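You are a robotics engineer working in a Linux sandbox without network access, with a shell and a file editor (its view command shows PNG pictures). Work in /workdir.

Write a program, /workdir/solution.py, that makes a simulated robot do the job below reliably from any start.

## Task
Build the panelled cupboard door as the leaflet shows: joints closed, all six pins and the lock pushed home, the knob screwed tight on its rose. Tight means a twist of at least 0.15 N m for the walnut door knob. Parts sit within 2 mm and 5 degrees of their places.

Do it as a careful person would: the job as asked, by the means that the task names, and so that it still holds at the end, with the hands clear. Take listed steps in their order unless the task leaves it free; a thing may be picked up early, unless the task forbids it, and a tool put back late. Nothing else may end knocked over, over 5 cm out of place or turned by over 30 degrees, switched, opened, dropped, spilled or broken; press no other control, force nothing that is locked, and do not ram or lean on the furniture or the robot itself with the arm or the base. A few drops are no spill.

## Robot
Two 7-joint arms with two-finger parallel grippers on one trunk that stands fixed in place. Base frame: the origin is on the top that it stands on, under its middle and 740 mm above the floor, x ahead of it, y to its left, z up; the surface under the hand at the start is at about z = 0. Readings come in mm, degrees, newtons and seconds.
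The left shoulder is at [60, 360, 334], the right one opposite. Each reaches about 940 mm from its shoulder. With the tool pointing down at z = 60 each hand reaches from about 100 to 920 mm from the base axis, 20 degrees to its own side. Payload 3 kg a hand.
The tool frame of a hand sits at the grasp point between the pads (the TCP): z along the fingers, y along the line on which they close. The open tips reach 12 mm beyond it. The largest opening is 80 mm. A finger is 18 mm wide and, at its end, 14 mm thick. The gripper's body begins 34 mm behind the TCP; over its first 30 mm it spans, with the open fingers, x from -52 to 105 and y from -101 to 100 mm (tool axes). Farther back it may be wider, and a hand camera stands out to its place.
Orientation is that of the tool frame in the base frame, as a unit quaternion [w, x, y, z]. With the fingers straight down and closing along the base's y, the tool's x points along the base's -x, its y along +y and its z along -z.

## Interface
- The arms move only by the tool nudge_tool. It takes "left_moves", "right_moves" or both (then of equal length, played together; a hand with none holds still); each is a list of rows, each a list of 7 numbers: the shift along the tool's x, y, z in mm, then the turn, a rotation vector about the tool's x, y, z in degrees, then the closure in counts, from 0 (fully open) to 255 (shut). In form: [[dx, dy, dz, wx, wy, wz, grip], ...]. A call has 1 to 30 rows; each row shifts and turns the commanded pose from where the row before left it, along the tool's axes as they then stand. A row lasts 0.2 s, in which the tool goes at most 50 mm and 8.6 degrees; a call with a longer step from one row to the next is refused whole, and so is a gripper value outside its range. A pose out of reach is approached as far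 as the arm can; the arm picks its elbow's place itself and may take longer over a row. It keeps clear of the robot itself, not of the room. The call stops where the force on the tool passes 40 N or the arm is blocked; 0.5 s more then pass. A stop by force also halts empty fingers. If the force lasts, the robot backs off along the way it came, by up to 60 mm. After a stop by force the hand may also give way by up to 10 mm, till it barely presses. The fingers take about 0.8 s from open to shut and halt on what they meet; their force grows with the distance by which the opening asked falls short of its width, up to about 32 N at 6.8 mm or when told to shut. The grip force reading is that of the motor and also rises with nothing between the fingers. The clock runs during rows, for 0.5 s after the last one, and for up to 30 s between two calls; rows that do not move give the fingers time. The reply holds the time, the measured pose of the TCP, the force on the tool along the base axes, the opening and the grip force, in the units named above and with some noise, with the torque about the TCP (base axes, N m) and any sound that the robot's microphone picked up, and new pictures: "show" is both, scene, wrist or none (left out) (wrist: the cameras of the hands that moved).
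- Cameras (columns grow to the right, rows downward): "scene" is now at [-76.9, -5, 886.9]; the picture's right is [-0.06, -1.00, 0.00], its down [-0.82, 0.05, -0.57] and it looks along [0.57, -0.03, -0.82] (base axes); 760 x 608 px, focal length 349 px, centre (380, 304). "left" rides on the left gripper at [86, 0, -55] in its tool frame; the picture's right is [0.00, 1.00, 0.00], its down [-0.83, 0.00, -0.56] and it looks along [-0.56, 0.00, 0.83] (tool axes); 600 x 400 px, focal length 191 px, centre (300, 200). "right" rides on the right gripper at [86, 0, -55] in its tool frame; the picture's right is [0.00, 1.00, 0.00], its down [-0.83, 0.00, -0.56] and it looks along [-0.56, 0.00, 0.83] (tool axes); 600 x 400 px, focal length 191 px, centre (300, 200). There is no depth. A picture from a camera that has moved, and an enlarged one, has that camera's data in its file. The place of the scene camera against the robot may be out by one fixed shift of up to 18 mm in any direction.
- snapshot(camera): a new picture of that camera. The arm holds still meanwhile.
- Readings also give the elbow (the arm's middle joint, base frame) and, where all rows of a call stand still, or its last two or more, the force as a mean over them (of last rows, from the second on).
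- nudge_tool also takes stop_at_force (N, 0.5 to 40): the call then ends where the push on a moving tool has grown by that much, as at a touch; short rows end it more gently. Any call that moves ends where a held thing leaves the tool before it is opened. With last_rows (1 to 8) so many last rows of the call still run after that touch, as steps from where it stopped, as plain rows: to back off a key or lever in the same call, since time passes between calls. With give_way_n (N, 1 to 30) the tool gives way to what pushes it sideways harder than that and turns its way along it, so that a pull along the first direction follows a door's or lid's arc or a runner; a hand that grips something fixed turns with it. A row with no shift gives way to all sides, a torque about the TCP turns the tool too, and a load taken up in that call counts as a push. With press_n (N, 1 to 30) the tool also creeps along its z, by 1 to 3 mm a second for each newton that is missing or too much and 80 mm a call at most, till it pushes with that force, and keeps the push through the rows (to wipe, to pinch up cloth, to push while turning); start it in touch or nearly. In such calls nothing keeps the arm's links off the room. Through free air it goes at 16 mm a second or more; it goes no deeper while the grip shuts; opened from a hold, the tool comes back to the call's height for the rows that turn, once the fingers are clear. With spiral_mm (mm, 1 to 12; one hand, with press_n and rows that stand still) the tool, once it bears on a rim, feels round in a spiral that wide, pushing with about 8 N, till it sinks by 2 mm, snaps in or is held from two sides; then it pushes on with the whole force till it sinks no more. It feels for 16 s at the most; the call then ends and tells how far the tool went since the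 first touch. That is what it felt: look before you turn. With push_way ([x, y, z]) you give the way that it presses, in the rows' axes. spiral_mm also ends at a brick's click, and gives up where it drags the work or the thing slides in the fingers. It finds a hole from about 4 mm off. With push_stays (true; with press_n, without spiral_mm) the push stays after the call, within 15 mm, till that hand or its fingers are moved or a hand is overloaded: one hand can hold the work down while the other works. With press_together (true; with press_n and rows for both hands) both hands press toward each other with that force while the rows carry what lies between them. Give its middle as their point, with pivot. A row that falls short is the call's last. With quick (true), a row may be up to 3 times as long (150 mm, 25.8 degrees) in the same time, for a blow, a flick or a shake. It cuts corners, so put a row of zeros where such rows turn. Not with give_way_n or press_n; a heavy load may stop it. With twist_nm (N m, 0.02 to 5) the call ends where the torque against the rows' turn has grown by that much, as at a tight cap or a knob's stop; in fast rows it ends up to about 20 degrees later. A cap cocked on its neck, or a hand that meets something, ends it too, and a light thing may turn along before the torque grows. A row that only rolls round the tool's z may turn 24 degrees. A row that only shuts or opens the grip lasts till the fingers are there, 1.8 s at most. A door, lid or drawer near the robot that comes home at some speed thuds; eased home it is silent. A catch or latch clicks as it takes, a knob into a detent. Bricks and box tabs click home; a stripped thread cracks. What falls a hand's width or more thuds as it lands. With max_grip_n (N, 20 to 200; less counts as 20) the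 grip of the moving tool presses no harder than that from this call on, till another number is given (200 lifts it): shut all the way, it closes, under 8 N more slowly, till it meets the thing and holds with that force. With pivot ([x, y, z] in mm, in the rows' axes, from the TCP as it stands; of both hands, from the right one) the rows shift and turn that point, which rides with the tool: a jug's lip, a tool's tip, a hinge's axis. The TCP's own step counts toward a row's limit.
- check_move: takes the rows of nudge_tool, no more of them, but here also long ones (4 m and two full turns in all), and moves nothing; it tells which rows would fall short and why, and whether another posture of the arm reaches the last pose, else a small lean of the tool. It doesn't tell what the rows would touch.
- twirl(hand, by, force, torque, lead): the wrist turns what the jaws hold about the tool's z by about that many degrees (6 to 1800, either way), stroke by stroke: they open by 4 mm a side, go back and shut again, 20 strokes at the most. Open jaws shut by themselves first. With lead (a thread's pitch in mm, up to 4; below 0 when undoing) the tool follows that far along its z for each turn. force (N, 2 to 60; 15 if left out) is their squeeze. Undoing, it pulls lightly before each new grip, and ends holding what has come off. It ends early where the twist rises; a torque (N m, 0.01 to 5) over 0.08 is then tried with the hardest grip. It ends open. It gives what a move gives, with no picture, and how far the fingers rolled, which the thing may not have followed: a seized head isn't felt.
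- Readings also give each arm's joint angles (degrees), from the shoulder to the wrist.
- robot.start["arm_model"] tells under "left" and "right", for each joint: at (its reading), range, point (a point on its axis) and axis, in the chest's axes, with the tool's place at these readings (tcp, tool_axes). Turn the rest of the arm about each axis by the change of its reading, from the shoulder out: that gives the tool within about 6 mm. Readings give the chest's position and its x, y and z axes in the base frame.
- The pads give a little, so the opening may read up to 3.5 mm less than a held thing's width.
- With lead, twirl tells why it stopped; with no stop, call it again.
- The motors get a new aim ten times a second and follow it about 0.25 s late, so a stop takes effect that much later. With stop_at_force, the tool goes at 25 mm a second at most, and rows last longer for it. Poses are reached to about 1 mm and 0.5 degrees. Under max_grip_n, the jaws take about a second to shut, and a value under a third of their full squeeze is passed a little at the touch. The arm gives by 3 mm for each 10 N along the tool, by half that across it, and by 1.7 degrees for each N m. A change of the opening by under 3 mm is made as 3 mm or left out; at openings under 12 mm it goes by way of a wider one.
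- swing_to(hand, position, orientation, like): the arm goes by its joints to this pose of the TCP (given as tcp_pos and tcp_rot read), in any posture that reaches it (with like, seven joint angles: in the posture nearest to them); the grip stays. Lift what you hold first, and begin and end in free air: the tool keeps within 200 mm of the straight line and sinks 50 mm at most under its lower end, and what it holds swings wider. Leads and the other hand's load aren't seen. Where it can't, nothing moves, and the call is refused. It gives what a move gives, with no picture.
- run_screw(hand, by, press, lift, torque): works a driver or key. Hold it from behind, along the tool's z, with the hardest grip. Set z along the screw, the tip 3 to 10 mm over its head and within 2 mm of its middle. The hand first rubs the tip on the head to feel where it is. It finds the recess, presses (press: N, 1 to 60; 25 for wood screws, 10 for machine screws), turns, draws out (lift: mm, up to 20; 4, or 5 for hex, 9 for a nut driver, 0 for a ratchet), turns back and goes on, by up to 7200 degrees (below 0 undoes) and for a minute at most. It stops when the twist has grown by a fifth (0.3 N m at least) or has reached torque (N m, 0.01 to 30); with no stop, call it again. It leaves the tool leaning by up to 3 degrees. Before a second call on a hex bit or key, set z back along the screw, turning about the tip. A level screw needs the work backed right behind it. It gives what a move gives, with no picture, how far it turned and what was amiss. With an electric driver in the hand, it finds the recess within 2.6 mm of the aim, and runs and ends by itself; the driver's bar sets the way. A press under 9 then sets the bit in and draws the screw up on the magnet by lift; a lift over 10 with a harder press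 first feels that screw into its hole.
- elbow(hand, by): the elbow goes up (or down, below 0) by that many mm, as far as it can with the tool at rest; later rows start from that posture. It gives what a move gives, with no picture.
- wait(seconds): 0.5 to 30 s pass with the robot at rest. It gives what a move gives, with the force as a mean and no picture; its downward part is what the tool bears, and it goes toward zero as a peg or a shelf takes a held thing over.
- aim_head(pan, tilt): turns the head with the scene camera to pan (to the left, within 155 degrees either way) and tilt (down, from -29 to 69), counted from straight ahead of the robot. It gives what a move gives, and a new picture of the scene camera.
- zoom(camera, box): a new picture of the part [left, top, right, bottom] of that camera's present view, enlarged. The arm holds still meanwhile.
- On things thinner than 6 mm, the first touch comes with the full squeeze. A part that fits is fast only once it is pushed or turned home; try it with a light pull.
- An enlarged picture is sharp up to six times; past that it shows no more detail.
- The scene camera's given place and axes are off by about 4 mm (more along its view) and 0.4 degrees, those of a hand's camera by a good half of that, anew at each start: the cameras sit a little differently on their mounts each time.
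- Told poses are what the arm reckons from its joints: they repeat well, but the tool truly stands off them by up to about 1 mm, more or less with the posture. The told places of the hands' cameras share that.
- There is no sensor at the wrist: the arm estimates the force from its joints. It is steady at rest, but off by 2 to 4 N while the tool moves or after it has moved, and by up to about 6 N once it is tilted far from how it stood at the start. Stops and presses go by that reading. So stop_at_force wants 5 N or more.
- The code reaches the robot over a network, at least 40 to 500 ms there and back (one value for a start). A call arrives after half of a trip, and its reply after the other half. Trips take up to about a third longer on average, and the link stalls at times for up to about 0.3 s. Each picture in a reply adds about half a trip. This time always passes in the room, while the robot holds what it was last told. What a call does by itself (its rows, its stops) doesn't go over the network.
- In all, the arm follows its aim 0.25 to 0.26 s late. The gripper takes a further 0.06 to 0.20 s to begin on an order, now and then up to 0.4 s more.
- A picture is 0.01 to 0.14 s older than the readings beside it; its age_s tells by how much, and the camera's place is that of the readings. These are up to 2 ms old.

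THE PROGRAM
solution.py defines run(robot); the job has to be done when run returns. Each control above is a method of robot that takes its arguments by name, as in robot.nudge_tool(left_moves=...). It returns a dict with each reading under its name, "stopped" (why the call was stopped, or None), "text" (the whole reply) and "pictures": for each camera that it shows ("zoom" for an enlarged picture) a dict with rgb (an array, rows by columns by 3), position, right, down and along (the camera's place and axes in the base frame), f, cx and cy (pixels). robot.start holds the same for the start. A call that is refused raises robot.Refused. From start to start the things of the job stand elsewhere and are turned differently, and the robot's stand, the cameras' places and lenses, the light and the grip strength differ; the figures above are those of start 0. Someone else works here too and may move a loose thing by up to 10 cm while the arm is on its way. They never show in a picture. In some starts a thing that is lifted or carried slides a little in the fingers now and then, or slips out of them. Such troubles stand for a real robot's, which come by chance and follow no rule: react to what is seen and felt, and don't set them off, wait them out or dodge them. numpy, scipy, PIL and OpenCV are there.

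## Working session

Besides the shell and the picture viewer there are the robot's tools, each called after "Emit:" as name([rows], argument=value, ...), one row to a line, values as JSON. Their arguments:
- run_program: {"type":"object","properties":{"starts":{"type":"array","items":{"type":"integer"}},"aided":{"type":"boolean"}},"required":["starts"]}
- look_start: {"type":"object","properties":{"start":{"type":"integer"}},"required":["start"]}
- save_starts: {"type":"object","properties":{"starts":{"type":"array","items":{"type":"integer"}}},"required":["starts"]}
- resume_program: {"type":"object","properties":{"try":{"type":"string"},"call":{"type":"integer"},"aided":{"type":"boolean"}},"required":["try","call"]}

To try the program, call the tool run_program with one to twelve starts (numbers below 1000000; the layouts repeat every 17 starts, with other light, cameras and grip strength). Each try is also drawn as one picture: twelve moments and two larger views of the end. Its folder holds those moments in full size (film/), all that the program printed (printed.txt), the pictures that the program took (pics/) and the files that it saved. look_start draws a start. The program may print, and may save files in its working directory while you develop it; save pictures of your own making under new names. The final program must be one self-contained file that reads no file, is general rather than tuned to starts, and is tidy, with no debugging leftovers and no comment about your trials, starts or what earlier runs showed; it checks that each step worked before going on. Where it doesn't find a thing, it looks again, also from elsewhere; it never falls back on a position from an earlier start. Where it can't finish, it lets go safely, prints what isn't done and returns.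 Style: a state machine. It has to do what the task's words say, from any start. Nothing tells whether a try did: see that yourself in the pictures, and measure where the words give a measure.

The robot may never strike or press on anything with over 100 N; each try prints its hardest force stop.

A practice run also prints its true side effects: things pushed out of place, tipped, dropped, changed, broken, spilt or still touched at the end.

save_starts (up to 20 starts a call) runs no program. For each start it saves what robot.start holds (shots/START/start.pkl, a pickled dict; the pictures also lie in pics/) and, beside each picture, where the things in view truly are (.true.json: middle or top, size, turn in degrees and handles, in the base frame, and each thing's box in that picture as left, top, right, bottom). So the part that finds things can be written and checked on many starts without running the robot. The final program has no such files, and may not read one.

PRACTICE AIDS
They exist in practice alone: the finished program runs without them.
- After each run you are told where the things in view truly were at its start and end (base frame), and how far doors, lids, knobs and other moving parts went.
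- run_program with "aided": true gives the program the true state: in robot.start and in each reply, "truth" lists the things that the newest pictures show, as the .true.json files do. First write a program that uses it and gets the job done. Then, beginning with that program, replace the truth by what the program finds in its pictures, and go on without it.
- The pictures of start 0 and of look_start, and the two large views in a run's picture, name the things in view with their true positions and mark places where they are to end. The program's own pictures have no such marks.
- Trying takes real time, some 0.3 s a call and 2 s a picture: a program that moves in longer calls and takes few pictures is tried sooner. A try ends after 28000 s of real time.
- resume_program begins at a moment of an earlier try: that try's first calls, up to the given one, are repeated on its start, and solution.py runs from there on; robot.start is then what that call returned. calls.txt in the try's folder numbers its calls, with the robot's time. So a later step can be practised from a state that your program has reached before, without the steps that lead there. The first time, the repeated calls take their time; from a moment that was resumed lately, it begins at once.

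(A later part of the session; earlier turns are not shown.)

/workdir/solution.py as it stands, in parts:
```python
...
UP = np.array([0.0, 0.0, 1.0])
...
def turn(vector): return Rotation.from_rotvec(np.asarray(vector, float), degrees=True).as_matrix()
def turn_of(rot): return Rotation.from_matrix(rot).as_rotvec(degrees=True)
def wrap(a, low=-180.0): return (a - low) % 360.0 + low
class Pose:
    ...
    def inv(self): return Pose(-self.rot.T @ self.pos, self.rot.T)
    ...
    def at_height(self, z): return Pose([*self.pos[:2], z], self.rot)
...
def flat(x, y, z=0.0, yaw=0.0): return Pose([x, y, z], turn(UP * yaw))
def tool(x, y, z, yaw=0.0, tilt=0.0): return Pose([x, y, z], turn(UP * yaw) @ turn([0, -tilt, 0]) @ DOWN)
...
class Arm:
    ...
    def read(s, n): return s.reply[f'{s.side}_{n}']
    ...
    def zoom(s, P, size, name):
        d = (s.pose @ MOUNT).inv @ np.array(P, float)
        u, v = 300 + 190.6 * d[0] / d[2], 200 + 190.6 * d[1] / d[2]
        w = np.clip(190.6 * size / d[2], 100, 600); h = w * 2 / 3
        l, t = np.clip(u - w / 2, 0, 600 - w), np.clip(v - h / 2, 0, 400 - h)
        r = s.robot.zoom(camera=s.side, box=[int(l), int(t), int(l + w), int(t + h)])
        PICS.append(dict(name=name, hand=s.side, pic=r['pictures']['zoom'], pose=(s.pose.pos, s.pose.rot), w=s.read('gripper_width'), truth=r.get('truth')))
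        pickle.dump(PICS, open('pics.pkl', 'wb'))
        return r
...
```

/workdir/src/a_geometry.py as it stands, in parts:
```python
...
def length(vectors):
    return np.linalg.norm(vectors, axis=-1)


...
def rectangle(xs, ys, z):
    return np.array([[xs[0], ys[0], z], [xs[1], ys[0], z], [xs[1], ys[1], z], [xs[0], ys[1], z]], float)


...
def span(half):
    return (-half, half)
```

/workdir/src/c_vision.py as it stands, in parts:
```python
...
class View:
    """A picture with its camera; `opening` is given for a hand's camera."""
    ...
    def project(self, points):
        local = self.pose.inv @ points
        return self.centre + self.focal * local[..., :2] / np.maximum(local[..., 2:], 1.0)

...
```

```bash
cd /workdir && sed -n 155,156p runs/006_start13/printed.txt | cut -c1-600; sed -n 154p runs/006_start13/printed.txt | rev | cut -c1-300 | rev; grep -h -o -E "\| .*|stopped.*" runs/0*/printed.txt | sed -E 's/[0-9.-]+/N/g' | sort | uniq -c | sort -rn | head -20 | cut -c1-260
```

```text
{'stopped': None, 'text': 'right hand would fall short: row 1 (row 1: the arm would meet the other arm; short by 453.0 mm and 0.0 degrees; no clear posture reaches the last pose from here)', 'right hand would fall short': 'row 1 (row 1: the arm would meet the other arm; short by 453.0 mm and 0.0 degrees; no clear posture reaches the last pose from here)', 'truth': [{'name': 'top door rail', 'centre': [480.0, -217.0, 19.0], 'size': [40.0, 138.0, 20.0], 'yaw': -87.0, 'tilt': 0, 'foot_top_z': [9.0, 29.0]}, {'name': 'narrow door rail', 'centre': [480.0, -140.0, 19.0], 'size': [32.0, 138.0, 20.0], 
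{'stopped': None, 'text': 'every row is in reach', 'every row is in reach': '', 'truth': [{'name': 'top door rail', 'centre': [480.0, -217.0, 19.0], 'size': [40.0, 138.0, 20.0], 'yaw': -87.0, 'tilt': 0, 'foot_top_z': [9.0, 29.0]}, {'name': 'narrow door rail', 'centre': [480.0, -140.0, 19.0], 'size': [32.0, 138.0, 20.0], 'yaw': 88.0, 'tilt': 0, 'foot_top_z': [9.0, 29.0]}, {'name': 'wide door rail', 'centre': [453.0, -347.0, 19.0], 'size': [50.0, 138.0, 20.0], 'yaw': -30.0, 'tilt': 0, 'foot_top_z': [9.0, 29.0]}, {'name': 'raised walnut panel', 'centre': [458.0, 245.0, 19.0], 'size': [59.0, 97.0,
    120 stopped in row N (left hand): the force on the tool changed by as much as was asked; the commanded pose now lies on the row's line, as far along as the tool got
     73 stopped in row N (right hand): the force on the tool changed by as much as was asked; the commanded pose now lies on the row's line, as far along as the tool got
      8 | strokes: N
      7 | strokes: N | stopped: the jaws are shut, and hold nothing
      5 | strokes: N | stopped: the grip shut on nothing
      5 stopped in row N (right hand): the held thing left the tool; the commanded pose is now the measured one
      4 | stopped in row N (right hand): the force on the tool passed its limit at N N (the readings are from after the stop); the commanded pose is now the measured one
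      3 | stops so far: N, the hardest at N N
      3 stopped: the jaws are shut, and hold nothing
      3 stopped in row N (right hand): the force on the tool passed its limit at N N (the readings are from after the stop); the commanded pose is now the measured one
      2 | strokes: N | stopped: the twist at the wrist rose to the torque asked for
      2 | stopped in row N (right hand): the force on the tool changed by as much as was asked; the commanded pose now lies on the row's line, as far along as the tool got
      2 | stopped in row N (left hand): the force on the tool changed by as much as was asked; the commanded pose now lies on the row's line, as far along as the tool got
      2 | stopped in row N (left hand): it sank and bears again, or is held from two sides; the commanded pose is now the measured one
      2 stopped in row N (left hand): the force on the tool passed its limit at N N (the readings are from after the stop); the commanded pose is now the measured one
      1 stopped: the grip shut on nothing
      1 stopped': None, 'text': 'right hand would fall short: row N (row N: the arm would meet the other arm; short by N mm and N degrees; no clear posture reaches the last pose from here)', 'right hand would fall short': 'row N (row N: the arm would meet the 
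      1 stopped': None, 'text': 'right hand would fall short: row N (row N: joint N at its end (N is at the shoulder); short by N mm and N degrees; another posture of the arm reaches the last pose)', 'right hand would fall short': 'row N (row N: joint N at its
      1 stopped': None, 'text': 'every row is in reach', 'every row is in reach': '', 'truth': [{'name': 'top door rail', 'centre': [N, N, N], 'size': [N, N, N], 'yaw': N, 'tilt': N, 'foot_top_z': [N, N]}, {'name': 'narrow door rail', 'centre': [N, N, N], 'siz
      1 stopped': None, 'text': 'clock: N\nleft_tcp_pos: [N, N, N]\nleft_tcp_rot: [N, N, N, N]\nleft_ft_force: [N, N, N]\nleft_ft_torque: [N, N, N]\nleft_gripper_width: N\nleft_gripper_force: N\nleft_joint angles: [N, N, N, N, N, N, N]\nleft_elbow: [N, N, N]\nbash: rev: command not found
bash: rev: command not found
```

```bash
cd /workdir && cat > src/d_arm.py <<'E'


# ---------------------------------------------------------------------------
# The arms
# ---------------------------------------------------------------------------

FULL_OPENING = 80.0
TIP = 12.2
TOUCH_N = 6.0


class Setback(Exception):
    """A step did not work out; the state machine recovers and tries again."""


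def zoom_box(pixels, size):
    """The box of the picture's proportions that holds the pixels."""
    low, high = np.clip(pixels.min(axis=0), 0, size), np.clip(pixels.max(axis=0), 0, size)
    extent = np.array(size) * max(*(high - low) / size, 1 / 6)
    corner = np.clip((low + high - extent) / 2, 0, size - extent)
    return [int(value) for value in (*corner, *(corner + extent))]


class Arm:
    """One arm with its gripper and camera. Every move starts from the measured pose."""

    def __init__(self, robot, side, readings):
        self.robot, self.side, self.readings = robot, side, readings
        self.sign = 1 if side == "left" else -1
        self.shoulder = np.array([60.0, 360.0 * self.sign, 334.0])
        self.home = tool(420, 480 * self.sign, 300)
        self.closure = 0
        self.correction = Pose()
        self.full_view = View(robot.start["pictures"][side], self.correction)

    @property
    def pose(self):
        w, x, y, z = self.readings[f"{self.side}_tcp_rot"]
        return Pose(self.readings[f"{self.side}_tcp_pos"], Rotation.from_quat([x, y, z, w]).as_matrix())

    @property
    def opening(self):
        return self.readings[f"{self.side}_gripper_width"]

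    def holds(self, width):
        return abs(self.opening - width + 1) < 3 and self.readings[f"{self.side}_gripper_force"] > 8

    def distance(self, pose):
        return length((pose.pos - self.shoulder)[:2])

    def roll(self, pose):
        """How far the wrist is turned from the middle of its range."""
        x, y, _ = pose.pos - self.shoulder
        return wrap(Pose(rot=pose.rot @ FINGERS_DOWN).yaw - np.degrees(np.arctan2(y, x)) + 45 * self.sign)

    def path(self, start, goal, step, turn_step):
        """Poses along a straight line, turning the way that the wrist has room for."""
        def split(pose):
            x, y, _ = pose.pos - self.shoulder
            yaw = np.degrees(np.arctan2(y, x)) - 45 * self.sign + self.roll(pose)
            return np.r_[pose.pos, yaw, turn_of(pose.rot @ FINGERS_DOWN @ turn(-UP * yaw))]

        a, b = split(start), split(goal)
        if abs(wrap(b[3] - a[3])) < 10:
            b[3] = a[3] + wrap(b[3] - a[3])
        count = int(np.ceil(max(length(b[:3] - a[:3]) / step, (abs(b[3] - a[3]) + length(b[4:] - a[4:])) / turn_step, 1)))
        return [Pose(c[:3], turn(c[4:]) @ turn(UP * c[3]) @ FINGERS_DOWN) for c in np.linspace(a, b, count + 1)[1:]]

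    def rows(self, goals, step, turn_step=8):
        poses = [self.pose]
        for goal in goals:
            poses += self.path(poses[-1], goal, step, turn_step)
        changes = (a.inv @ b for a, b in zip(poses[:-1], poses[1:]))
        return [[*change.pos.tolist(), *turn_of(change.rot).tolist(), self.closure] for change in changes]

    def send(self, rows, **options):
        """Play rows; returns why they were stopped, if they were."""
        for first in range(0, len(rows), 30):
            self.readings.update(self.robot.nudge_tool(**{f"{self.side}_moves": rows[first:first + 30]}, **options))
            if self.readings["stopped"]:
                break
        return self.readings["stopped"]

    def reaches(self, *goals):
        reply = self.robot.check_move(**{f"{self.side}_moves": self.rows(goals, 500, 90)})
        return "fall short" not in reply["text"]

    def move(self, *goals, step=40, touch=None):
        """Go through the goals. With `touch` (N) stop at a contact; returns whether there was one."""
        rest = [[0] * 6 + [self.closure]]
        stop = self.send(self.rows(goals, step) + rest, **({"stop_at_force": touch} if touch else {}))
        if stop and not (touch and "as much as was asked" in stop):
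            raise Setback(stop)
        miss = self.pose.inv @ goals[-1]
        if not stop and (length(miss.pos) > 5 or length(turn_of(miss.rot)) > 4):
            raise Setback(f"the {self.side} arm fell short of its goal")
        return bool(stop)

    def grip(self, opening):
        self.closure = int(np.clip(round(255 * (1 - opening / FULL_OPENING)), 0, 255))
        self.send([[0] * 6 + [self.closure]])

    def look(self, points):
        """An enlarged picture of the points."""
        self.full_view.pose = self.pose @ CAMERA_MOUNT
        box_of_points = zoom_box(self.full_view.project(points), self.full_view.rgb.shape[1::-1])
        reply = self.robot.zoom(camera=self.side, box=box_of_points)
        return View(reply["pictures"]["zoom"], self.correction, self.opening)
E
cat > dev/build.py <<'E'
"""build.py [upto] [extra files...] -> solution.py"""
import sys,glob,os
upto=sys.argv[1] if len(sys.argv)>1 else 'z'
s=''.join(open(f).read() for f in sorted(glob.glob('/workdir/src/*.py')) if os.path.basename(f)[0]<=upto)
for f in sys.argv[2:]: s+='\n\n'+open(f).read()
open('/workdir/solution.py','w').write(s)
compile(s,'solution.py','exec'); print(len(s.split('\n')),'lines')
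E
cat > dev/p/data1.py <<'E'
import pickle
PICS=[]
def things(r):
    t=r['truth']; return t['things'] if isinstance(t,dict) else t
def tp(t): return flat(*t['centre'][:2],t['foot_top_z'][0],t['yaw']-90)
class Tap:
    def __init__(s,robot): s.r=robot; s.start=robot.start; s.name=''; s.rd=dict(robot.start)
    def __getattr__(s,n):
        f=getattr(s.r,n)
        def g(**k):
            r=f(**k)
            if n in('zoom','snapshot'):
                c=k['camera']; PICS.append(dict(name=s.name,hand=c,pic=list(r['pictures'].values())[0],w=s.rd.get(c+'_gripper_width'),truth=r.get('truth')))
            elif n=='check_move': print('   ',s.name,r['text'][:200])
            else: s.rd.update(r)
            return r
        return g
def run(robot):
    try: go(Tap(robot))
    finally: pickle.dump(PICS,open('pics.pkl','wb'))
    for i in range(14): print('.'*200)
def go(robot):
    rd=dict(robot.start); A={h:Arm(robot,h,rd) for h in('left','right')}
    for a in A.values(): a.move(a.home)
    robot.name='scene'; r=robot.snapshot(camera='scene'); T=things(r); v=View(r['pictures']['scene'],Pose())
    b=[t for t in T if 'board' in t['name']]; h=[t for t in T if 'hanging' in t['name']]
    D=(flat(*b[0]['centre'][:2],0,b[0]['yaw']-90)@flat(-111,0)) if b else tp(h[0]).at_height(0)
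    for s in(1,-1):
        robot.name='tile'; robot.zoom(camera='scene',box=zoom_box(v.project(D@rectangle((-160,350),(-20*s,520*s),10)),(760,608)))
    for side,a in A.items():
        sg=a.sign
        c=D@[10,0,29]; az=np.degrees(np.arctan2(*(c-a.shoulder)[1::-1]))
        for i,(ro,z) in enumerate(((135,170),(45,110),(-45,170),(-135,110))):
            g=tool(*(D@[40,0,0])[:2],z,az-45*sg+ro*sg)
            if i==0: a.move(g.at_height(300),g)
            else: a.move(g)
            robot.name='calib'; a.look(D@rectangle(span(40),span(125),29))
        for t in T:
            n=t['name']; P=tp(t); Y=(D.inv@P.pos)[1]
            if 'board' in n or 'hanging' in n or (Y>0)!=(sg>0): continue
            if 'pin' in n and length((D.inv@P.pos)[:2]-[165,222])>5: continue
            robot.name=n
            try:
                if 'rail' in n or 'panel' in n or 'stile' in n:
                    gs=[P@tool(0,0,15,y+(90 if 'stile' in n else 0)) for y in(0,180)]
                    g=max(gs,key=lambda g:-(D.inv.rot@g.rot[:,0])[0]*-1-2*(abs(a.roll(g))>150))
                    hv=g.at_height(165 if 'stile' in n else 135)
                    if 'wide' in n:
                        for q in gs: a.reaches(q.at_height(135),q)
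                    if not a.reaches(hv): continue
                    a.move(hv); robot.name=n+' hover'; a.look(P@rectangle(span(110),span(110),20))
                    if 'top' in n or 'wide' in n:
                        for s in(1,-1):
                            q=hv@Pose([-40,110*s,0])
                            if (D.inv@q.pos)[0]<-30: q=q.at_height(190)
                            if a.reaches(q):
                                a.move(q); robot.name=n+' side'; a.look(P@rectangle(span(75),span(35),10))
                else:
                    for y in (0,80):
                        g=tool(*P.pos[:2],105,D.yaw+180+y*sg-40*sg)
                        if abs(a.roll(g))>160: g=g@flat(0,0,0,180)
                        a.move(g); robot.name=n+' hover'; a.look(P@box(span(40),span(40),(0,30)))
            except Setback as e: print(n,'SETBACK',e)
        a.move(a.pose.at_height(300),a.home)
E
python3 dev/build.py d dev/p/data1.py
```

```text
558 lines
```

Emit:
run_program(starts=[9,11,15,6,7,2], aided=true)

```text
start 9: the program crashed; ended at 8 s after 6 calls; force stops 0; side effects: none; picture: runs/014_start9/film.png
truly, at the start (base frame, mm): top door rail middle [272.0, -146.0, 19.0], turned 41.0 degrees; narrow door rail middle [311.0, -85.0, 19.0], turned 43.0 degrees; wide door rail middle [177.0, -168.0, 19.0], turned -138.0 degrees; raised walnut panel middle [568.0, 203.0, 19.0], turned 48.0 degrees; raised walnut panel middle [642.0, 277.0, 19.0], turned 41.0 degrees; closing stile middle [397.0, -241.0, 25.0], turned 67.0 degrees; red joint pin middle [627.0, 116.0, 29.0], turned 45.0 degrees; red joint pin middle [657.0, 145.0, 29.0], turned 45.0 degrees; red joint pin middle [687.0, 175.0, 29.0], turned 45.0 degrees;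 red joint pin middle [657.0, 86.0, 29.0], turned 45.0 degrees; red joint pin middle [687.0, 116.0, 29.0], turned 45.0 degrees; red joint pin middle [716.0, 145.0, 29.0], turned 45.0 degrees; brass lock barrel middle [613.0, 56.0, 23.0], turned -43.0 degrees; brass knob rose middle [719.0, 52.0, 21.0], turned 45.0 degrees; walnut door knob middle [747.0, 224.0, 24.0], turned -113.0 degrees; cupboard door kit board middle [491.0, -3.0, 12.0], turned 45.0 degrees
truly, at the end (base frame, mm): top door rail middle [272.0, -146.0, 19.0], turned 41.0 degrees; narrow door rail middle [311.0, -85.0, 19.0], turned 43.0 degrees; wide door rail middle [177.0, -168.0, 19.0], turned -138.0 degrees; raised walnut panel middle [568.0, 203.0, 19.0], turned 48.0 degrees; raised walnut panel middle [642.0, 277.0, 19.0], turned 41.0 degrees; closing stile middle [397.0, -241.0, 25.0], turned 67.0 degrees; red joint pin middle [627.0, 116.0, 29.0], turned 45.0 degrees; red joint pin middle [657.0, 145.0, 29.0], turned 45.0 degrees; red joint pin middle [687.0, 175.0, 29.0], turned 45.0 degrees; red joint pin middle [657.0, 86.0, 29.0], turned 45.0 degrees; red joint pin middle [687.0, 116.0, 29.0], turned 45.0 degrees; red joint pin middle [716.0, 145.0, 29.0], turned 45.0 degrees; brass lock barrel middle [613.0, 56.0, 23.0], turned -43.0 degrees; brass knob rose middle [719.0, 52.0, 21.0], turned 45.0 degrees; walnut door knob middle [747.0, 224.0, 24.0], turned -113.0 degrees; cupboard door leaflet middle [239.0, 173.0, 133.0], turned 41.0 degrees
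Traceback (most recent call last):
  File "solution.py", line 512, in run
    try: go(Tap(robot))
         ~~^^^^^^^^^^^^
  File "solution.py", line 528, in go
    if i==0: a.move(g.at_height(300),g)
             ~~~~~~^^^^^^^^^^^^^^^^^^^^
  File "solution.py", line 479, in move
    raise Setback(f"the {self.side} arm fell short of its goal")
<run_path>.Setback: the left arm fell short of its goal

start 11: the program crashed; ended at 6 s after 3 calls; force stops 0; side effects: none; picture: runs/014_start11/film.png
truly, at the start (base frame, mm): top door rail middle [480.0, -317.0, 19.0], turned -87.0 degrees; narrow door rail middle [501.0, -243.0, 19.0], turned 71.0 degrees; wide door rail middle [480.0, -494.0, 17.0], turned 72.0 degrees; raised walnut panel middle [481.0, 124.0, 19.0], turned 84.0 degrees; raised walnut panel middle [424.0, 264.0, 19.0], turned -152.0 degrees; closing stile middle [641.0, -42.0, 25.0], turned -121.0 degrees; red joint pin middle [562.0, 125.0, 29.0], turned 90.0 degrees; red joint pin middle [562.0, 167.0, 29.0], turned 90.0 degrees; red joint pin middle [562.0, 209.0, 29.0], turned 90.0 degrees; red joint pin middle [604.0, 125.0, 29.0], turned 90.0 degrees; red joint pin middle [604.0, 167.0, 29.0], turned 90.0 degrees; red joint pin middle [604.0, 209.0, 29.0], turned 90.0 degrees; brass lock barrel middle [714.0, 317.0, 23.0], turned 164.0 degrees; brass knob rose middle [672.0, 145.0, 21.0], turned 90.0 degrees; walnut door knob middle [706.0, 244.0, 24.0], turned 54.0 degrees; cupboard door kit board middle [550.0, -55.0, 12.0], turned 90.0 degrees
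truly, at the end (base frame, mm): top door rail middle [480.0, -317.0, 19.0], turned -87.0 degrees; narrow door rail middle [501.0, -243.0, 19.0], turned 71.0 degrees; wide door rail middle [480.0, -494.0, 17.0], turned 72.0 degrees; raised walnut panel middle [481.0, 124.0, 19.0], turned 84.0 degrees; raised walnut panel middle [424.0, 264.0, 19.0], turned -152.0 degrees; closing stile middle [641.0, -42.0, 25.0], turned -121.0 degrees; red joint pin middle [562.0, 125.0, 29.0], turned 90.0 degrees; red joint pin middle [562.0, 167.0, 29.0], turned 90.0 degrees; red joint pin middle [562.0, 209.0, 29.0], turned 90.0 degrees; red joint pin middle [604.0, 125.0, 29.0], turned 90.0 degrees; red joint pin middle [604.0, 167.0, 29.0], turned 90.0 degrees; red joint pin middle [604.0, 209.0, 29.0], turned 90.0 degrees; brass lock barrel middle [714.0, 317.0, 23.0], turned 164.0 degrees; brass knob rose middle [672.0, 145.0, 21.0], turned 90.0 degrees; walnut door knob middle [706.0, 244.0, 24.0], turned 54.0 degrees
Traceback (most recent call last):
  File "solution.py", line 512, in run
    try: go(Tap(robot))
         ~~^^^^^^^^^^^^
  File "solution.py", line 520, in go
    D=(flat(*b[0]['centre'][:2],0,b[0]['yaw']-90)@flat(-111,0)) if b else tp(h[0]).at_height(0)
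                                                                             ~^^^
IndexError: list index out of range

start 15: the program ran to its end; ended at 111 s after 71 calls; force stops 0; side effects: none; picture: runs/014_start15/film.png
truly, at the start (base frame, mm): top door rail middle [480.0, -417.0, 19.0], turned -87.0 degrees; narrow door rail middle [480.0, -340.0, 19.0], turned 88.0 degrees; wide door rail middle [422.0, -548.0, 19.0], turned 4.0 degrees; raised walnut panel middle [509.0, 40.0, 19.0], turned -172.0 degrees; raised walnut panel middle [458.0, 150.0, 19.0], turned 86.0 degrees; closing stile middle [598.0, -506.0, 25.0], turned -95.0 degrees; red joint pin middle [562.0, 25.0, 29.0], turned 90.0 degrees; red joint pin middle [562.0, 67.0, 29.0], turned 90.0 degrees; red joint pin middle [562.0, 109.0, 29.0], turned 90.0 degrees; red joint pin middle [604.0, 25.0, 29.0], turned 90.0 degrees; red joint pin middle [604.0, 67.0, 29.0], turned 90.0 degrees; red joint pin middle [604.0, 109.0, 29.0], turned 90.0 degrees; brass lock barrel middle [666.0, -143.0, 23.0], turned 156.0 degrees; brass knob rose middle [672.0, 45.0, 21.0], turned 90.0 degrees; walnut door knob middle [607.0, 171.0, 24.0], turned 103.0 degrees; hanging stile middle [439.0, -155.0, 19.0], turned 90.0 degrees
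truly, at the end (base frame, mm): top door rail middle [480.0, -417.0, 19.0], turned -87.0 degrees; narrow door rail middle [480.0, -340.0, 19.0], turned 88.0 degrees; wide door rail middle [422.0, -548.0, 19.0], turned 4.0 degrees; raised walnut panel middle [509.0, 40.0, 19.0], turned -172.0 degrees; raised walnut panel middle [458.0, 150.0, 19.0], turned 86.0 degrees; closing stile middle [598.0, -506.0, 25.0], turned -94.0 degrees; red joint pin middle [562.0, 25.0, 29.0], turned 90.0 degrees; red joint pin middle [562.0, 67.0, 29.0], turned 90.0 degrees; red joint pin middle [562.0, 109.0, 29.0], turned 90.0 degrees; red joint pin middle [604.0, 25.0, 29.0], turned 90.0 degrees; red joint pin middle [604.0, 67.0, 29.0], turned 90.0 degrees; red joint pin middle [604.0, 109.0, 29.0], turned 90.0 degrees; brass lock barrel middle [681.0, -68.0, 23.0], turned 148.0 degrees; brass knob rose middle [672.0, 45.0, 21.0], turned 90.0 degrees; walnut door knob middle [607.0, 171.0, 24.0], turned 103.0 degrees; hanging stile middle [439.0, -155.0, 19.0], turned 90.0 degrees
.......................................................................................
........................................................................................................................................................................................................
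........................................................................................................................................................................................................
........................................................................................................................................................................................................
........................................................................................................................................................................................................
........................................................................................................................................................................................................
........................................................................................................................................................................................................
........................................................................................................................................................................................................
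........................................................................................................................................................................................................
........................................................................................................................................................................................................
........................................................................................................................................................................................................
........................................................................................................................................................................................................
........................................................................................................................................................................................................

start 6: the program crashed; ended at 5 s after 3 calls; force stops 0; side effects: none; picture: runs/014_start6/film.png
truly, at the start (base frame, mm): top door rail middle [480.0, -217.0, 19.0], turned -87.0 degrees; narrow door rail middle [480.0, -140.0, 19.0], turned 88.0 degrees; wide door rail middle [450.0, -311.0, 19.0], turned -97.0 degrees; raised walnut panel middle [457.0, 225.0, 19.0], turned 0.0 degrees; raised walnut panel middle [431.0, 351.0, 19.0], turned -37.0 degrees; closing stile middle [618.0, -142.0, 25.0], turned 79.0 degrees; red joint pin middle [562.0, 225.0, 29.0], turned 90.0 degrees; red joint pin middle [562.0, 267.0, 29.0], turned 90.0 degrees; red joint pin middle [562.0, 309.0, 29.0], turned 90.0 degrees; red joint pin middle [604.0, 225.0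, 29.0], turned 90.0 degrees; red joint pin middle [604.0, 267.0, 29.0], turned 90.0 degrees; red joint pin middle [604.0, 309.0, 29.0], turned 90.0 degrees; brass lock barrel middle [639.0, 76.0, 23.0], turned 80.0 degrees; brass knob rose middle [672.0, 245.0, 21.0], turned 90.0 degrees; walnut door knob middle [668.0, 170.0, 24.0], turned 147.0 degrees; hanging stile middle [439.0, 45.0, 19.0], turned 90.0 degrees
truly, at the end (base frame, mm): top door rail middle [480.0, -217.0, 19.0], turned -87.0 degrees; narrow door rail middle [480.0, -140.0, 19.0], turned 88.0 degrees; wide door rail middle [450.0, -311.0, 19.0], turned -97.0 degrees; raised walnut panel middle [457.0, 225.0, 19.0], turned 0.0 degrees; raised walnut panel middle [431.0, 351.0, 19.0], turned -37.0 degrees; closing stile middle [618.0, -142.0, 25.0], turned 79.0 degrees; red joint pin middle [562.0, 225.0, 29.0], turned 90.0 degrees; red joint pin middle [562.0, 267.0, 29.0], turned 90.0 degrees; red joint pin middle [562.0, 309.0, 29.0], turned 90.0 degrees; red joint pin middle [604.0, 225.0, 29.0], turned 90.0 degrees; red joint pin middle [604.0, 267.0, 29.0], turned 90.0 degrees; red joint pin middle [604.0, 309.0, 29.0], turned 90.0 degrees; brass lock barrel middle [639.0, 76.0, 23.0], turned 80.0 degrees; brass knob rose middle [672.0, 245.0, 21.0], turned 90.0 degrees; walnut door knob middle [668.0, 170.0, 24.0], turned 147.0 degrees
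Traceback (most recent call last):
  File "solution.py", line 512, in run
    try: go(Tap(robot))
         ~~^^^^^^^^^^^^
  File "solution.py", line 520, in go
    D=(flat(*b[0]['centre'][:2],0,b[0]['yaw']-90)@flat(-111,0)) if b else tp(h[0]).at_height(0)
                                                                             ~^^^
IndexError: list index out of range

start 7: the program crashed; ended at 5 s after 3 calls; force stops 0; side effects: none; picture: runs/014_start7/film.png
truly, at the start (base frame, mm): top door rail middle [591.0, -360.0, 19.0], turned 94.0 degrees; narrow door rail middle [455.0, -247.0, 19.0], turned -174.0 degrees; wide door rail middle [447.0, -450.0, 19.0], turned 68.0 degrees; raised walnut panel middle [476.0, 152.0, 19.0], turned 106.0 degrees; raised walnut panel middle [458.0, 250.0, 19.0], turned 86.0 degrees; closing stile middle [660.0, -213.0, 25.0], turned 131.0 degrees; red joint pin middle [562.0, 125.0, 29.0], turned 90.0 degrees; red joint pin middle [562.0, 167.0, 29.0], turned 90.0 degrees; red joint pin middle [562.0, 209.0, 29.0], turned 90.0 degrees; red joint pin middle [604.0, 125.0, 29.0], turned 90.0 degrees; red joint pin middle [604.0, 167.0, 29.0], turned 90.0 degrees; red joint pin middle [604.0, 209.0, 29.0], turned 90.0 degrees; brass lock barrel middle [516.0, 327.0, 23.0], turned 145.0 degrees; brass knob rose middle [672.0, 145.0, 21.0], turned 90.0 degrees; walnut door knob middle [567.0, 270.0, 24.0], turned 29.0 degrees; cupboard door kit board middle [550.0, -55.0, 12.0], turned 90.0 degrees
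truly, at the end (base frame, mm): top door rail middle [591.0, -360.0, 19.0], turned 94.0 degrees; narrow door rail middle [455.0, -247.0, 19.0], turned -174.0 degrees; wide door rail middle [447.0, -450.0, 19.0], turned 68.0 degrees; raised walnut panel middle [476.0, 152.0, 19.0], turned 106.0 degrees; raised walnut panel middle [458.0, 250.0, 19.0], turned 86.0 degrees; closing stile middle [660.0, -213.0, 25.0], turned 131.0 degrees; red joint pin middle [562.0, 125.0, 29.0], turned 90.0 degrees; red joint pin middle [562.0, 167.0, 29.0], turned 90.0 degrees; red joint pin middle [562.0, 209.0, 29.0], turned 90.0 degrees; red joint pin middle [604.0, 125.0, 29.0], turned 90.0 degrees; red joint pin middle [604.0, 167.0, 29.0], turned 90.0 degrees; red joint pin middle [604.0, 209.0, 29.0], turned 90.0 degrees; brass lock barrel middle [516.0, 327.0, 23.0], turned 145.0 degrees; brass knob rose middle [672.0, 145.0, 21.0], turned 90.0 degrees; walnut door knob middle [567.0, 270.0, 24.0], turned 29.0 degrees
Traceback (most recent call last):
  File "solution.py", line 512, in run
    try: go(Tap(robot))
         ~~^^^^^^^^^^^^
  File "solution.py", line 520, in go
    D=(flat(*b[0]['centre'][:2],0,b[0]['yaw']-90)@flat(-111,0)) if b else tp(h[0]).at_height(0)
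                                                                             ~^^^
IndexError: list index out of range

start 2: the program crashed; ended at 5 s after 3 calls; force stops 0; side effects: none; picture: runs/014_start2/film.png
truly, at the start (base frame, mm): top door rail middle [430.0, -267.0, 19.0], turned -87.0 degrees; narrow door rail middle [430.0, -190.0, 19.0], turned 88.0 degrees; wide door rail middle [351.0, -399.0, 19.0], turned 31.0 degrees; raised walnut panel middle [431.0, 198.0, 19.0], turned 64.0 degrees; raised walnut panel middle [365.0, 308.0, 19.0], turned -80.0 degrees; closing stile middle [578.0, -346.0, 25.0], turned 106.0 degrees; red joint pin middle [512.0, 175.0, 29.0], turned 90.0 degrees; red joint pin middle [512.0, 217.0, 29.0], turned 90.0 degrees; red joint pin middle [512.0, 259.0, 29.0], turned 90.0 degrees; red joint pin middle [554.0, 175.0, 29.0], turned 90.0 degrees; red joint pin middle [554.0, 217.0, 29.0], turned 90.0 degrees; red joint pin middle [554.0, 259.0, 29.0], turned 90.0 degrees; brass lock barrel middle [566.0, 312.0, 23.0], turned 3.0 degrees; brass knob rose middle [622.0, 195.0, 21.0], turned 90.0 degrees; walnut door knob middle [509.0, 413.0, 24.0], turned -90.0 degrees; cupboard door kit board middle [500.0, -5.0, 12.0], turned 90.0 degrees
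truly, at the end (base frame, mm): top door rail middle [430.0, -267.0, 19.0], turned -87.0 degrees; narrow door rail middle [430.0, -190.0, 19.0], turned 88.0 degrees; wide door rail middle [351.0, -399.0, 19.0], turned 31.0 degrees; raised walnut panel middle [431.0, 198.0, 19.0], turned 64.0 degrees; raised walnut panel middle [365.0, 308.0, 19.0], turned -80.0 degrees; closing stile middle [578.0, -346.0, 25.0], turned 106.0 degrees; red joint pin middle [512.0, 175.0, 29.0], turned 90.0 degrees; red joint pin middle [512.0, 217.0, 29.0], turned 90.0 degrees; red joint pin middle [512.0, 259.0, 29.0], turned 90.0 degrees; red joint pin middle [554.0, 175.0, 29.0], turned 90.0 degrees; red joint pin middle [554.0, 217.0, 29.0], turned 90.0 degrees; red joint pin middle [554.0, 259.0, 29.0], turned 90.0 degrees; brass lock barrel middle [566.0, 312.0, 23.0], turned 3.0 degrees; brass knob rose middle [622.0, 195.0, 21.0], turned 90.0 degrees; walnut door knob middle [509.0, 413.0, 24.0], turned -90.0 degrees
Traceback (most recent call last):
  File "solution.py", line 512, in run
    try: go(Tap(robot))
         ~~^^^^^^^^^^^^
  File "solution.py", line 520, in go
    D=(flat(*b[0]['centre'][:2],0,b[0]['yaw']-90)@flat(-111,0)) if b else tp(h[0]).at_height(0)
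                                                                             ~^^^
IndexError: list index out of range
```

```bash
cd /workdir && cut -c1-300 runs/014_start9/calls.txt; grep -v '^\.\.\.' runs/014_start15/printed.txt | cut -c1-250
```

```text
1 2.0 s nudge_tool
2 4.6 s nudge_tool
3 4.8 s snapshot
4 5.2 s zoom
5 5.5 s zoom
6 8.2 s nudge_tool
    raised walnut panel every row is in reach
    raised walnut panel every row is in reach
    top door rail every row is in reach
    top door rail hover every row is in reach
    top door rail side every row is in reach
    narrow door rail every row is in reach
    wide door rail every row is in reach
    wide door rail every row is in reach
    wide door rail every row is in reach
    wide door rail hover every row is in reach
    wide door rail side every row is in reach
    closing stile every row is in reach
```

View /workdir/runs/014_start9/film.png

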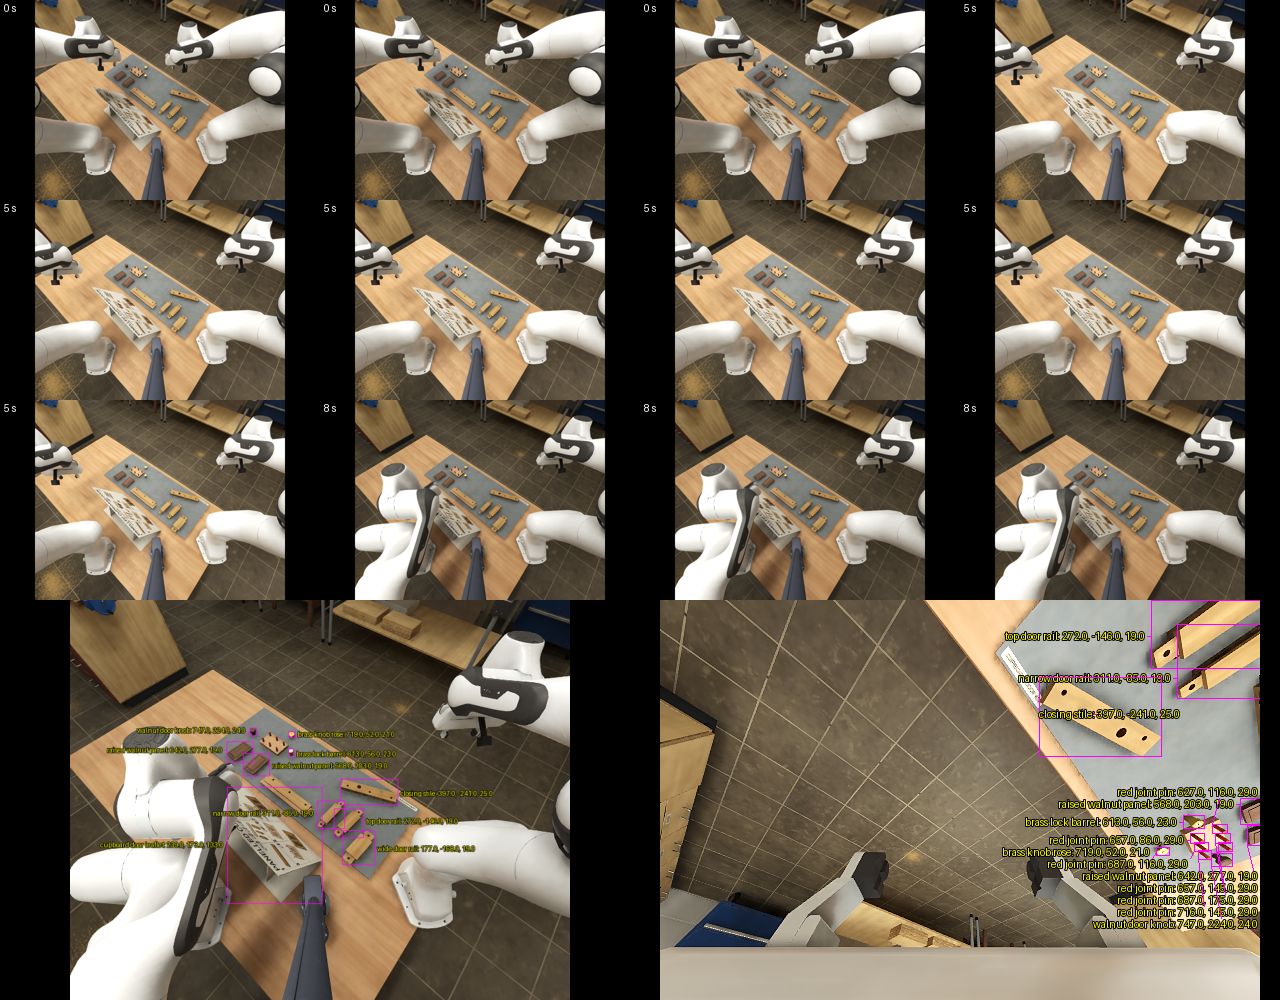

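```bash
cd /workdir && python3 - <<'E'
s=open('dev/p/data1.py').read()
s=s.replace("""    b=[t for t in T if 'board' in t['name']]; h=[t for t in T if 'hanging' in t['name']]
    D=(flat(*b[0]['centre'][:2],0,b[0]['yaw']-90)@flat(-111,0)) if b else tp(h[0]).at_height(0)
""","""    D=tp([t for t in T if 'rose' in t['name']][0]).at_height(0)@flat(-233,-200)
""")
s=s.replace("""            if i==0: a.move(g.at_height(300),g)
            else: a.move(g)
""","""            try:
                if i==0: a.reaches(g.at_height(300),g); a.move(g.at_height(300),g)
                else: a.move(g)
            except Setback as e: print(e,g.pos,rd['text']); continue
""")
s=s.replace("except Setback as e: print(n,'SETBACK',e)","except Setback as e: print(n,'SETBACK',e,rd['text'])")
s=s.replace("    for i in range(14): print('.'*200)\n","")
s=s.replace("elif n=='check_move': print('   ',s.name,r['text'][:200])","elif n=='check_move':\n                if 'short' in r['text']: print('   ',s.name,r['text'][:300])")
open('dev/p/data1.py','w').write(s)
E
python3 dev/build.py d dev/p/data1.py
```

```text
559 lines
```

Emit:
run_program(starts=[9], aided=true)

```text
start 9: the program ran to its end; ended at 110 s after 65 calls; force stops 0; side effects: none; picture: runs/015_start9/film.png
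truly, at the start (base frame, mm): top door rail middle [272.0, -146.0, 19.0], turned 41.0 degrees; narrow door rail middle [311.0, -85.0, 19.0], turned 43.0 degrees; wide door rail middle [177.0, -168.0, 19.0], turned -138.0 degrees; raised walnut panel middle [568.0, 203.0, 19.0], turned 48.0 degrees; raised walnut panel middle [642.0, 277.0, 19.0], turned 41.0 degrees; closing stile middle [397.0, -241.0, 25.0], turned 67.0 degrees; red joint pin middle [627.0, 116.0, 29.0], turned 45.0 degrees; red joint pin middle [657.0, 145.0, 29.0], turned 45.0 degrees; red joint pin middle [687.0, 175.0, 29.0], turned 45.0 degrees; red joint pin middle [657.0, 86.0, 29.0], turned 45.0 degrees; red joint pin middle [687.0, 116.0, 29.0], turned 45.0 degrees; red joint pin middle [716.0, 145.0, 29.0], turned 45.0 degrees; brass lock barrel middle [613.0, 56.0, 23.0], turned -43.0 degrees; brass knob rose middle [719.0, 52.0, 21.0], turned 45.0 degrees; walnut door knob middle [747.0, 224.0, 24.0], turned -113.0 degrees; cupboard door kit board middle [491.0, -3.0, 12.0], turned 45.0 degrees
truly, at the end (base frame, mm): top door rail middle [272.0, -146.0, 19.0], turned 41.0 degrees; narrow door rail middle [311.0, -85.0, 19.0], turned 43.0 degrees; wide door rail middle [177.0, -168.0, 19.0], turned -138.0 degrees; raised walnut panel middle [568.0, 203.0, 19.0], turned 48.0 degrees; raised walnut panel middle [642.0, 277.0, 19.0], turned 41.0 degrees; closing stile middle [397.0, -241.0, 25.0], turned 67.0 degrees; red joint pin middle [627.0, 116.0, 29.0], turned 45.0 degrees; red joint pin middle [657.0, 145.0, 29.0], turned 45.0 degrees; red joint pin middle [687.0, 175.0, 29.0], turned 45.0 degrees; red joint pin middle [657.0, 86.0, 29.0], turned 45.0 degrees; red joint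 pin middle [687.0, 116.0, 29.0], turned 45.0 degrees; red joint pin middle [716.0, 145.0, 29.0], turned 45.0 degrees; brass lock barrel middle [621.0, -22.0, 23.0], turned -23.0 degrees; brass knob rose middle [719.0, 52.0, 21.0], turned 45.0 degrees; walnut door knob middle [747.0, 224.0, 24.0], turned -113.0 degrees; cupboard door leaflet middle [239.0, 173.0, 133.0], turned 41.0 degrees
    top door rail hover right hand would fall short: row 1 (row 1: the arm would meet the robot's body; short by 93.0 mm and 0.0 degrees; another posture of the arm reaches the last pose)
    wide door rail right hand would fall short: row 1, 2 (row 1: the arm would meet the robot's body; short by 62.0 mm and 0.0 degrees; another posture of the arm reaches the last pose)
    wide door rail right hand would fall short: row 2, 3, 4 (row 2: the arm would meet the robot's body; short by 8.0 mm and 9.0 degrees; another posture of the arm reaches the last pose)
    wide door rail right hand would fall short: row 1 (row 1: the arm would meet the robot's body; short by 62.0 mm and 0.0 degrees; another posture of the arm reaches the last pose)
```

```bash
cd /workdir && cat > dev/p/reach1.py <<'E'
def run(robot):
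    rd=dict(robot.start); A={h:Arm(robot,h,rd) for h in('left','right')}
    for a in A.values(): a.move(a.home)
    import re
    def why(a,*g):
        t=robot.check_move(**{a.side+'_moves':a.rows(g,500,90)})['text']
        if 'short' not in t: return 'ok  '
        m=re.search(r'short by ([\d.]+) mm and ([\d.]+)',t)
        c='B' if 'body' in t else 'J'+re.search(r'joint (\d)',t).group(1) if 'joint' in t else 'A' if 'other arm' in t else 'R'
        return f"{c}{float(m.group(1)):.0f}".ljust(4)
    a=A['right']
    for z in (150,24):
        print('right z',z,'radius x bearing')
        for r in (180,220,260,300,340,780,810,840):
            print(r,[why(a,tool(60+r*np.cos(np.radians(b)),-360+r*np.sin(np.radians(b)),150,b+45),tool(60+r*np.cos(np.radians(b)),-360+r*np.sin(np.radians(b)),z,b+45)) for b in (-30,0,30,60,80)])
    for h,a in A.items():
        for yaw in(-48,132):
            print(h,yaw,[why(a,tool(400,0,300,yaw),tool(177+d*.67,-168-d*.74,135,yaw),tool(177+d*.67,-168-d*.74,24,yaw)) for d in(-28,0,28)])
    a=A['right']
    print('lean',[why(a,Pose([177,-168,24],turn(np.array([.86,-.51,0])*t)@tool(0,0,0,132).rot).at_height(135),Pose([177,-168,24],turn(np.array([.86,-.51,0])*t)@tool(0,0,0,132).rot)) for t in(-20,-10,10,20)])
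    print({k:v for k,v in robot.start['arm_model']['right'].items()} if isinstance(robot.start['arm_model']['right'],dict) else robot.start['arm_model']['right'])
E
python3 dev/build.py d dev/p/reach1.py
```

```text
515 lines
```

Emit:
run_program(starts=[9])

```text
start 9: the program ran to its end; ended at 28 s after 98 calls; force stops 0; side effects: none; picture: runs/016_start9/film.png
truly, at the start (base frame, mm): top door rail middle [272.0, -146.0, 19.0], turned 41.0 degrees; narrow door rail middle [311.0, -85.0, 19.0], turned 43.0 degrees; wide door rail middle [177.0, -168.0, 19.0], turned -138.0 degrees; raised walnut panel middle [568.0, 203.0, 19.0], turned 48.0 degrees; raised walnut panel middle [642.0, 277.0, 19.0], turned 41.0 degrees; closing stile middle [397.0, -241.0, 25.0], turned 67.0 degrees; red joint pin middle [627.0, 116.0, 29.0], turned 45.0 degrees; red joint pin middle [657.0, 145.0, 29.0], turned 45.0 degrees; red joint pin middle [687.0, 175.0, 29.0], turned 45.0 degrees; red joint pin middle [657.0, 86.0, 29.0], turned 45.0 degrees; red joint pin middle [687.0, 116.0, 29.0], turned 45.0 degrees; red joint pin middle [716.0, 145.0, 29.0], turned 45.0 degrees; brass lock barrel middle [613.0, 56.0, 23.0], turned -43.0 degrees; brass knob rose middle [719.0, 52.0, 21.0], turned 45.0 degrees; walnut door knob middle [747.0, 224.0, 24.0], turned -113.0 degrees; cupboard door kit board middle [491.0, -3.0, 12.0], turned 45.0 degrees
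truly, at the end (base frame, mm): top door rail middle [272.0, -146.0, 19.0], turned 41.0 degrees; narrow door rail middle [311.0, -85.0, 19.0], turned 43.0 degrees; wide door rail middle [177.0, -168.0, 19.0], turned -138.0 degrees; raised walnut panel middle [568.0, 203.0, 19.0], turned 48.0 degrees; raised walnut panel middle [642.0, 277.0, 19.0], turned 41.0 degrees; closing stile middle [397.0, -241.0, 25.0], turned 67.0 degrees; red joint pin middle [627.0, 116.0, 29.0], turned 45.0 degrees; red joint pin middle [657.0, 145.0, 29.0], turned 45.0 degrees; red joint pin middle [687.0, 175.0, 29.0], turned 45.0 degrees; red joint pin middle [657.0, 86.0, 29.0], turned 45.0 degrees; red joint pin middle [687.0, 116.0, 29.0], turned 45.0 degrees; red joint pin middle [716.0, 145.0, 29.0], turned 45.0 degrees; brass lock barrel middle [613.0, 56.0, 23.0], turned -43.0 degrees; brass knob rose middle [719.0, 52.0, 21.0], turned 45.0 degrees; walnut door knob middle [747.0, 224.0, 24.0], turned -113.0 degrees; cupboard door leaflet middle [239.0, 173.0, 133.0], turned 41.0 degrees
right z 150 radius x bearing
180 ['B95 ', 'B101', 'B146', 'B14 ', 'J241']
220 ['J246', 'B67 ', 'B118', 'B214', 'J239']
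260 ['ok  ', 'B24 ', 'ok  ', 'J2176', 'J233']
300 ['ok  ', 'ok  ', 'ok  ', 'ok  ', 'B25 ']
340 ['ok  ', 'ok  ', 'ok  ', 'ok  ', 'J2248']
780 ['ok  ', 'ok  ', 'ok  ', 'ok  ', 'A115']
810 ['ok  ', 'ok  ', 'R5  ', 'R5  ', 'A131']
840 ['R35 ', 'R36 ', 'R39 ', 'R38 ', 'A147']
right z 24 radius x bearing
180 ['B95 ', 'B101', 'B146', 'B14 ', 'J241']
220 ['J246', 'B67 ', 'B118', 'B214', 'J239']
260 ['ok  ', 'B24 ', 'ok  ', 'J2176', 'J233']
300 ['ok  ', 'ok  ', 'ok  ', 'B10 ', 'B25 ']
340 ['ok  ', 'ok  ', 'ok  ', 'ok  ', 'J2248']
780 ['ok  ', 'ok  ', 'ok  ', 'ok  ', 'A115']
810 ['R74 ', 'R3  ', 'R5  ', 'R5  ', 'A131']
840 ['R35 ', 'R36 ', 'R39 ', 'R38 ', 'A147']
left -48 ['ok  ', 'ok  ', 'ok  ']
left 132 ['ok  ', 'ok  ', 'ok  ']
right -48 ['J431', 'J441', 'J244']
right 132 ['J431', 'J441', 'J243']
lean ['ok  ', 'B189', 'B23 ', 'B39 ']
{'at': [16.23, -8.46, 5.19, 141.47, 1.06, 47.03, 20.59], 'range': [[-164.0, 164.0], [-99.0, 99.0], [-164.0, 164.0], [6.0, 174.0], [-164.0, 164.0], [-33.0, 179.0], [-209.0, 119.0]], 'point': [[60.0, -360.0, 0.0], [60.0, -360.0, 0.0], [15.3, -373.0, 312.6], [91.3, -343.1, 324.7], [406.1, -222.9, 122.9], [406.1, -222.9, 122.9], [488.3, -191.9, 15.9]], 'axis': [[0.0, 0.0, 1.0], [-0.2796, 0.9601, 0.0], [-0.1413, -0.0411, 0.9891], [-0.3643, 0.9312, -0.0133], [0.684, 0.2578, -0.6824], [-0.3525, 0.9358, 0.0002], [-0.0011, -0.0002, -1.0]], 'slides': [False, False, False, False, False, False, False], 'tcp': [488.2, -191.9, -84.1], 'tool_axes': [[-1.0, -0.0008, 0.0011], [-0.0008, 1.0, -0.0002], [-0.0011, -0.0002, -1.0]]}
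```

```bash
cd /workdir && python3 dev/build.py d dev/p/data1.py
```

```text
559 lines
```

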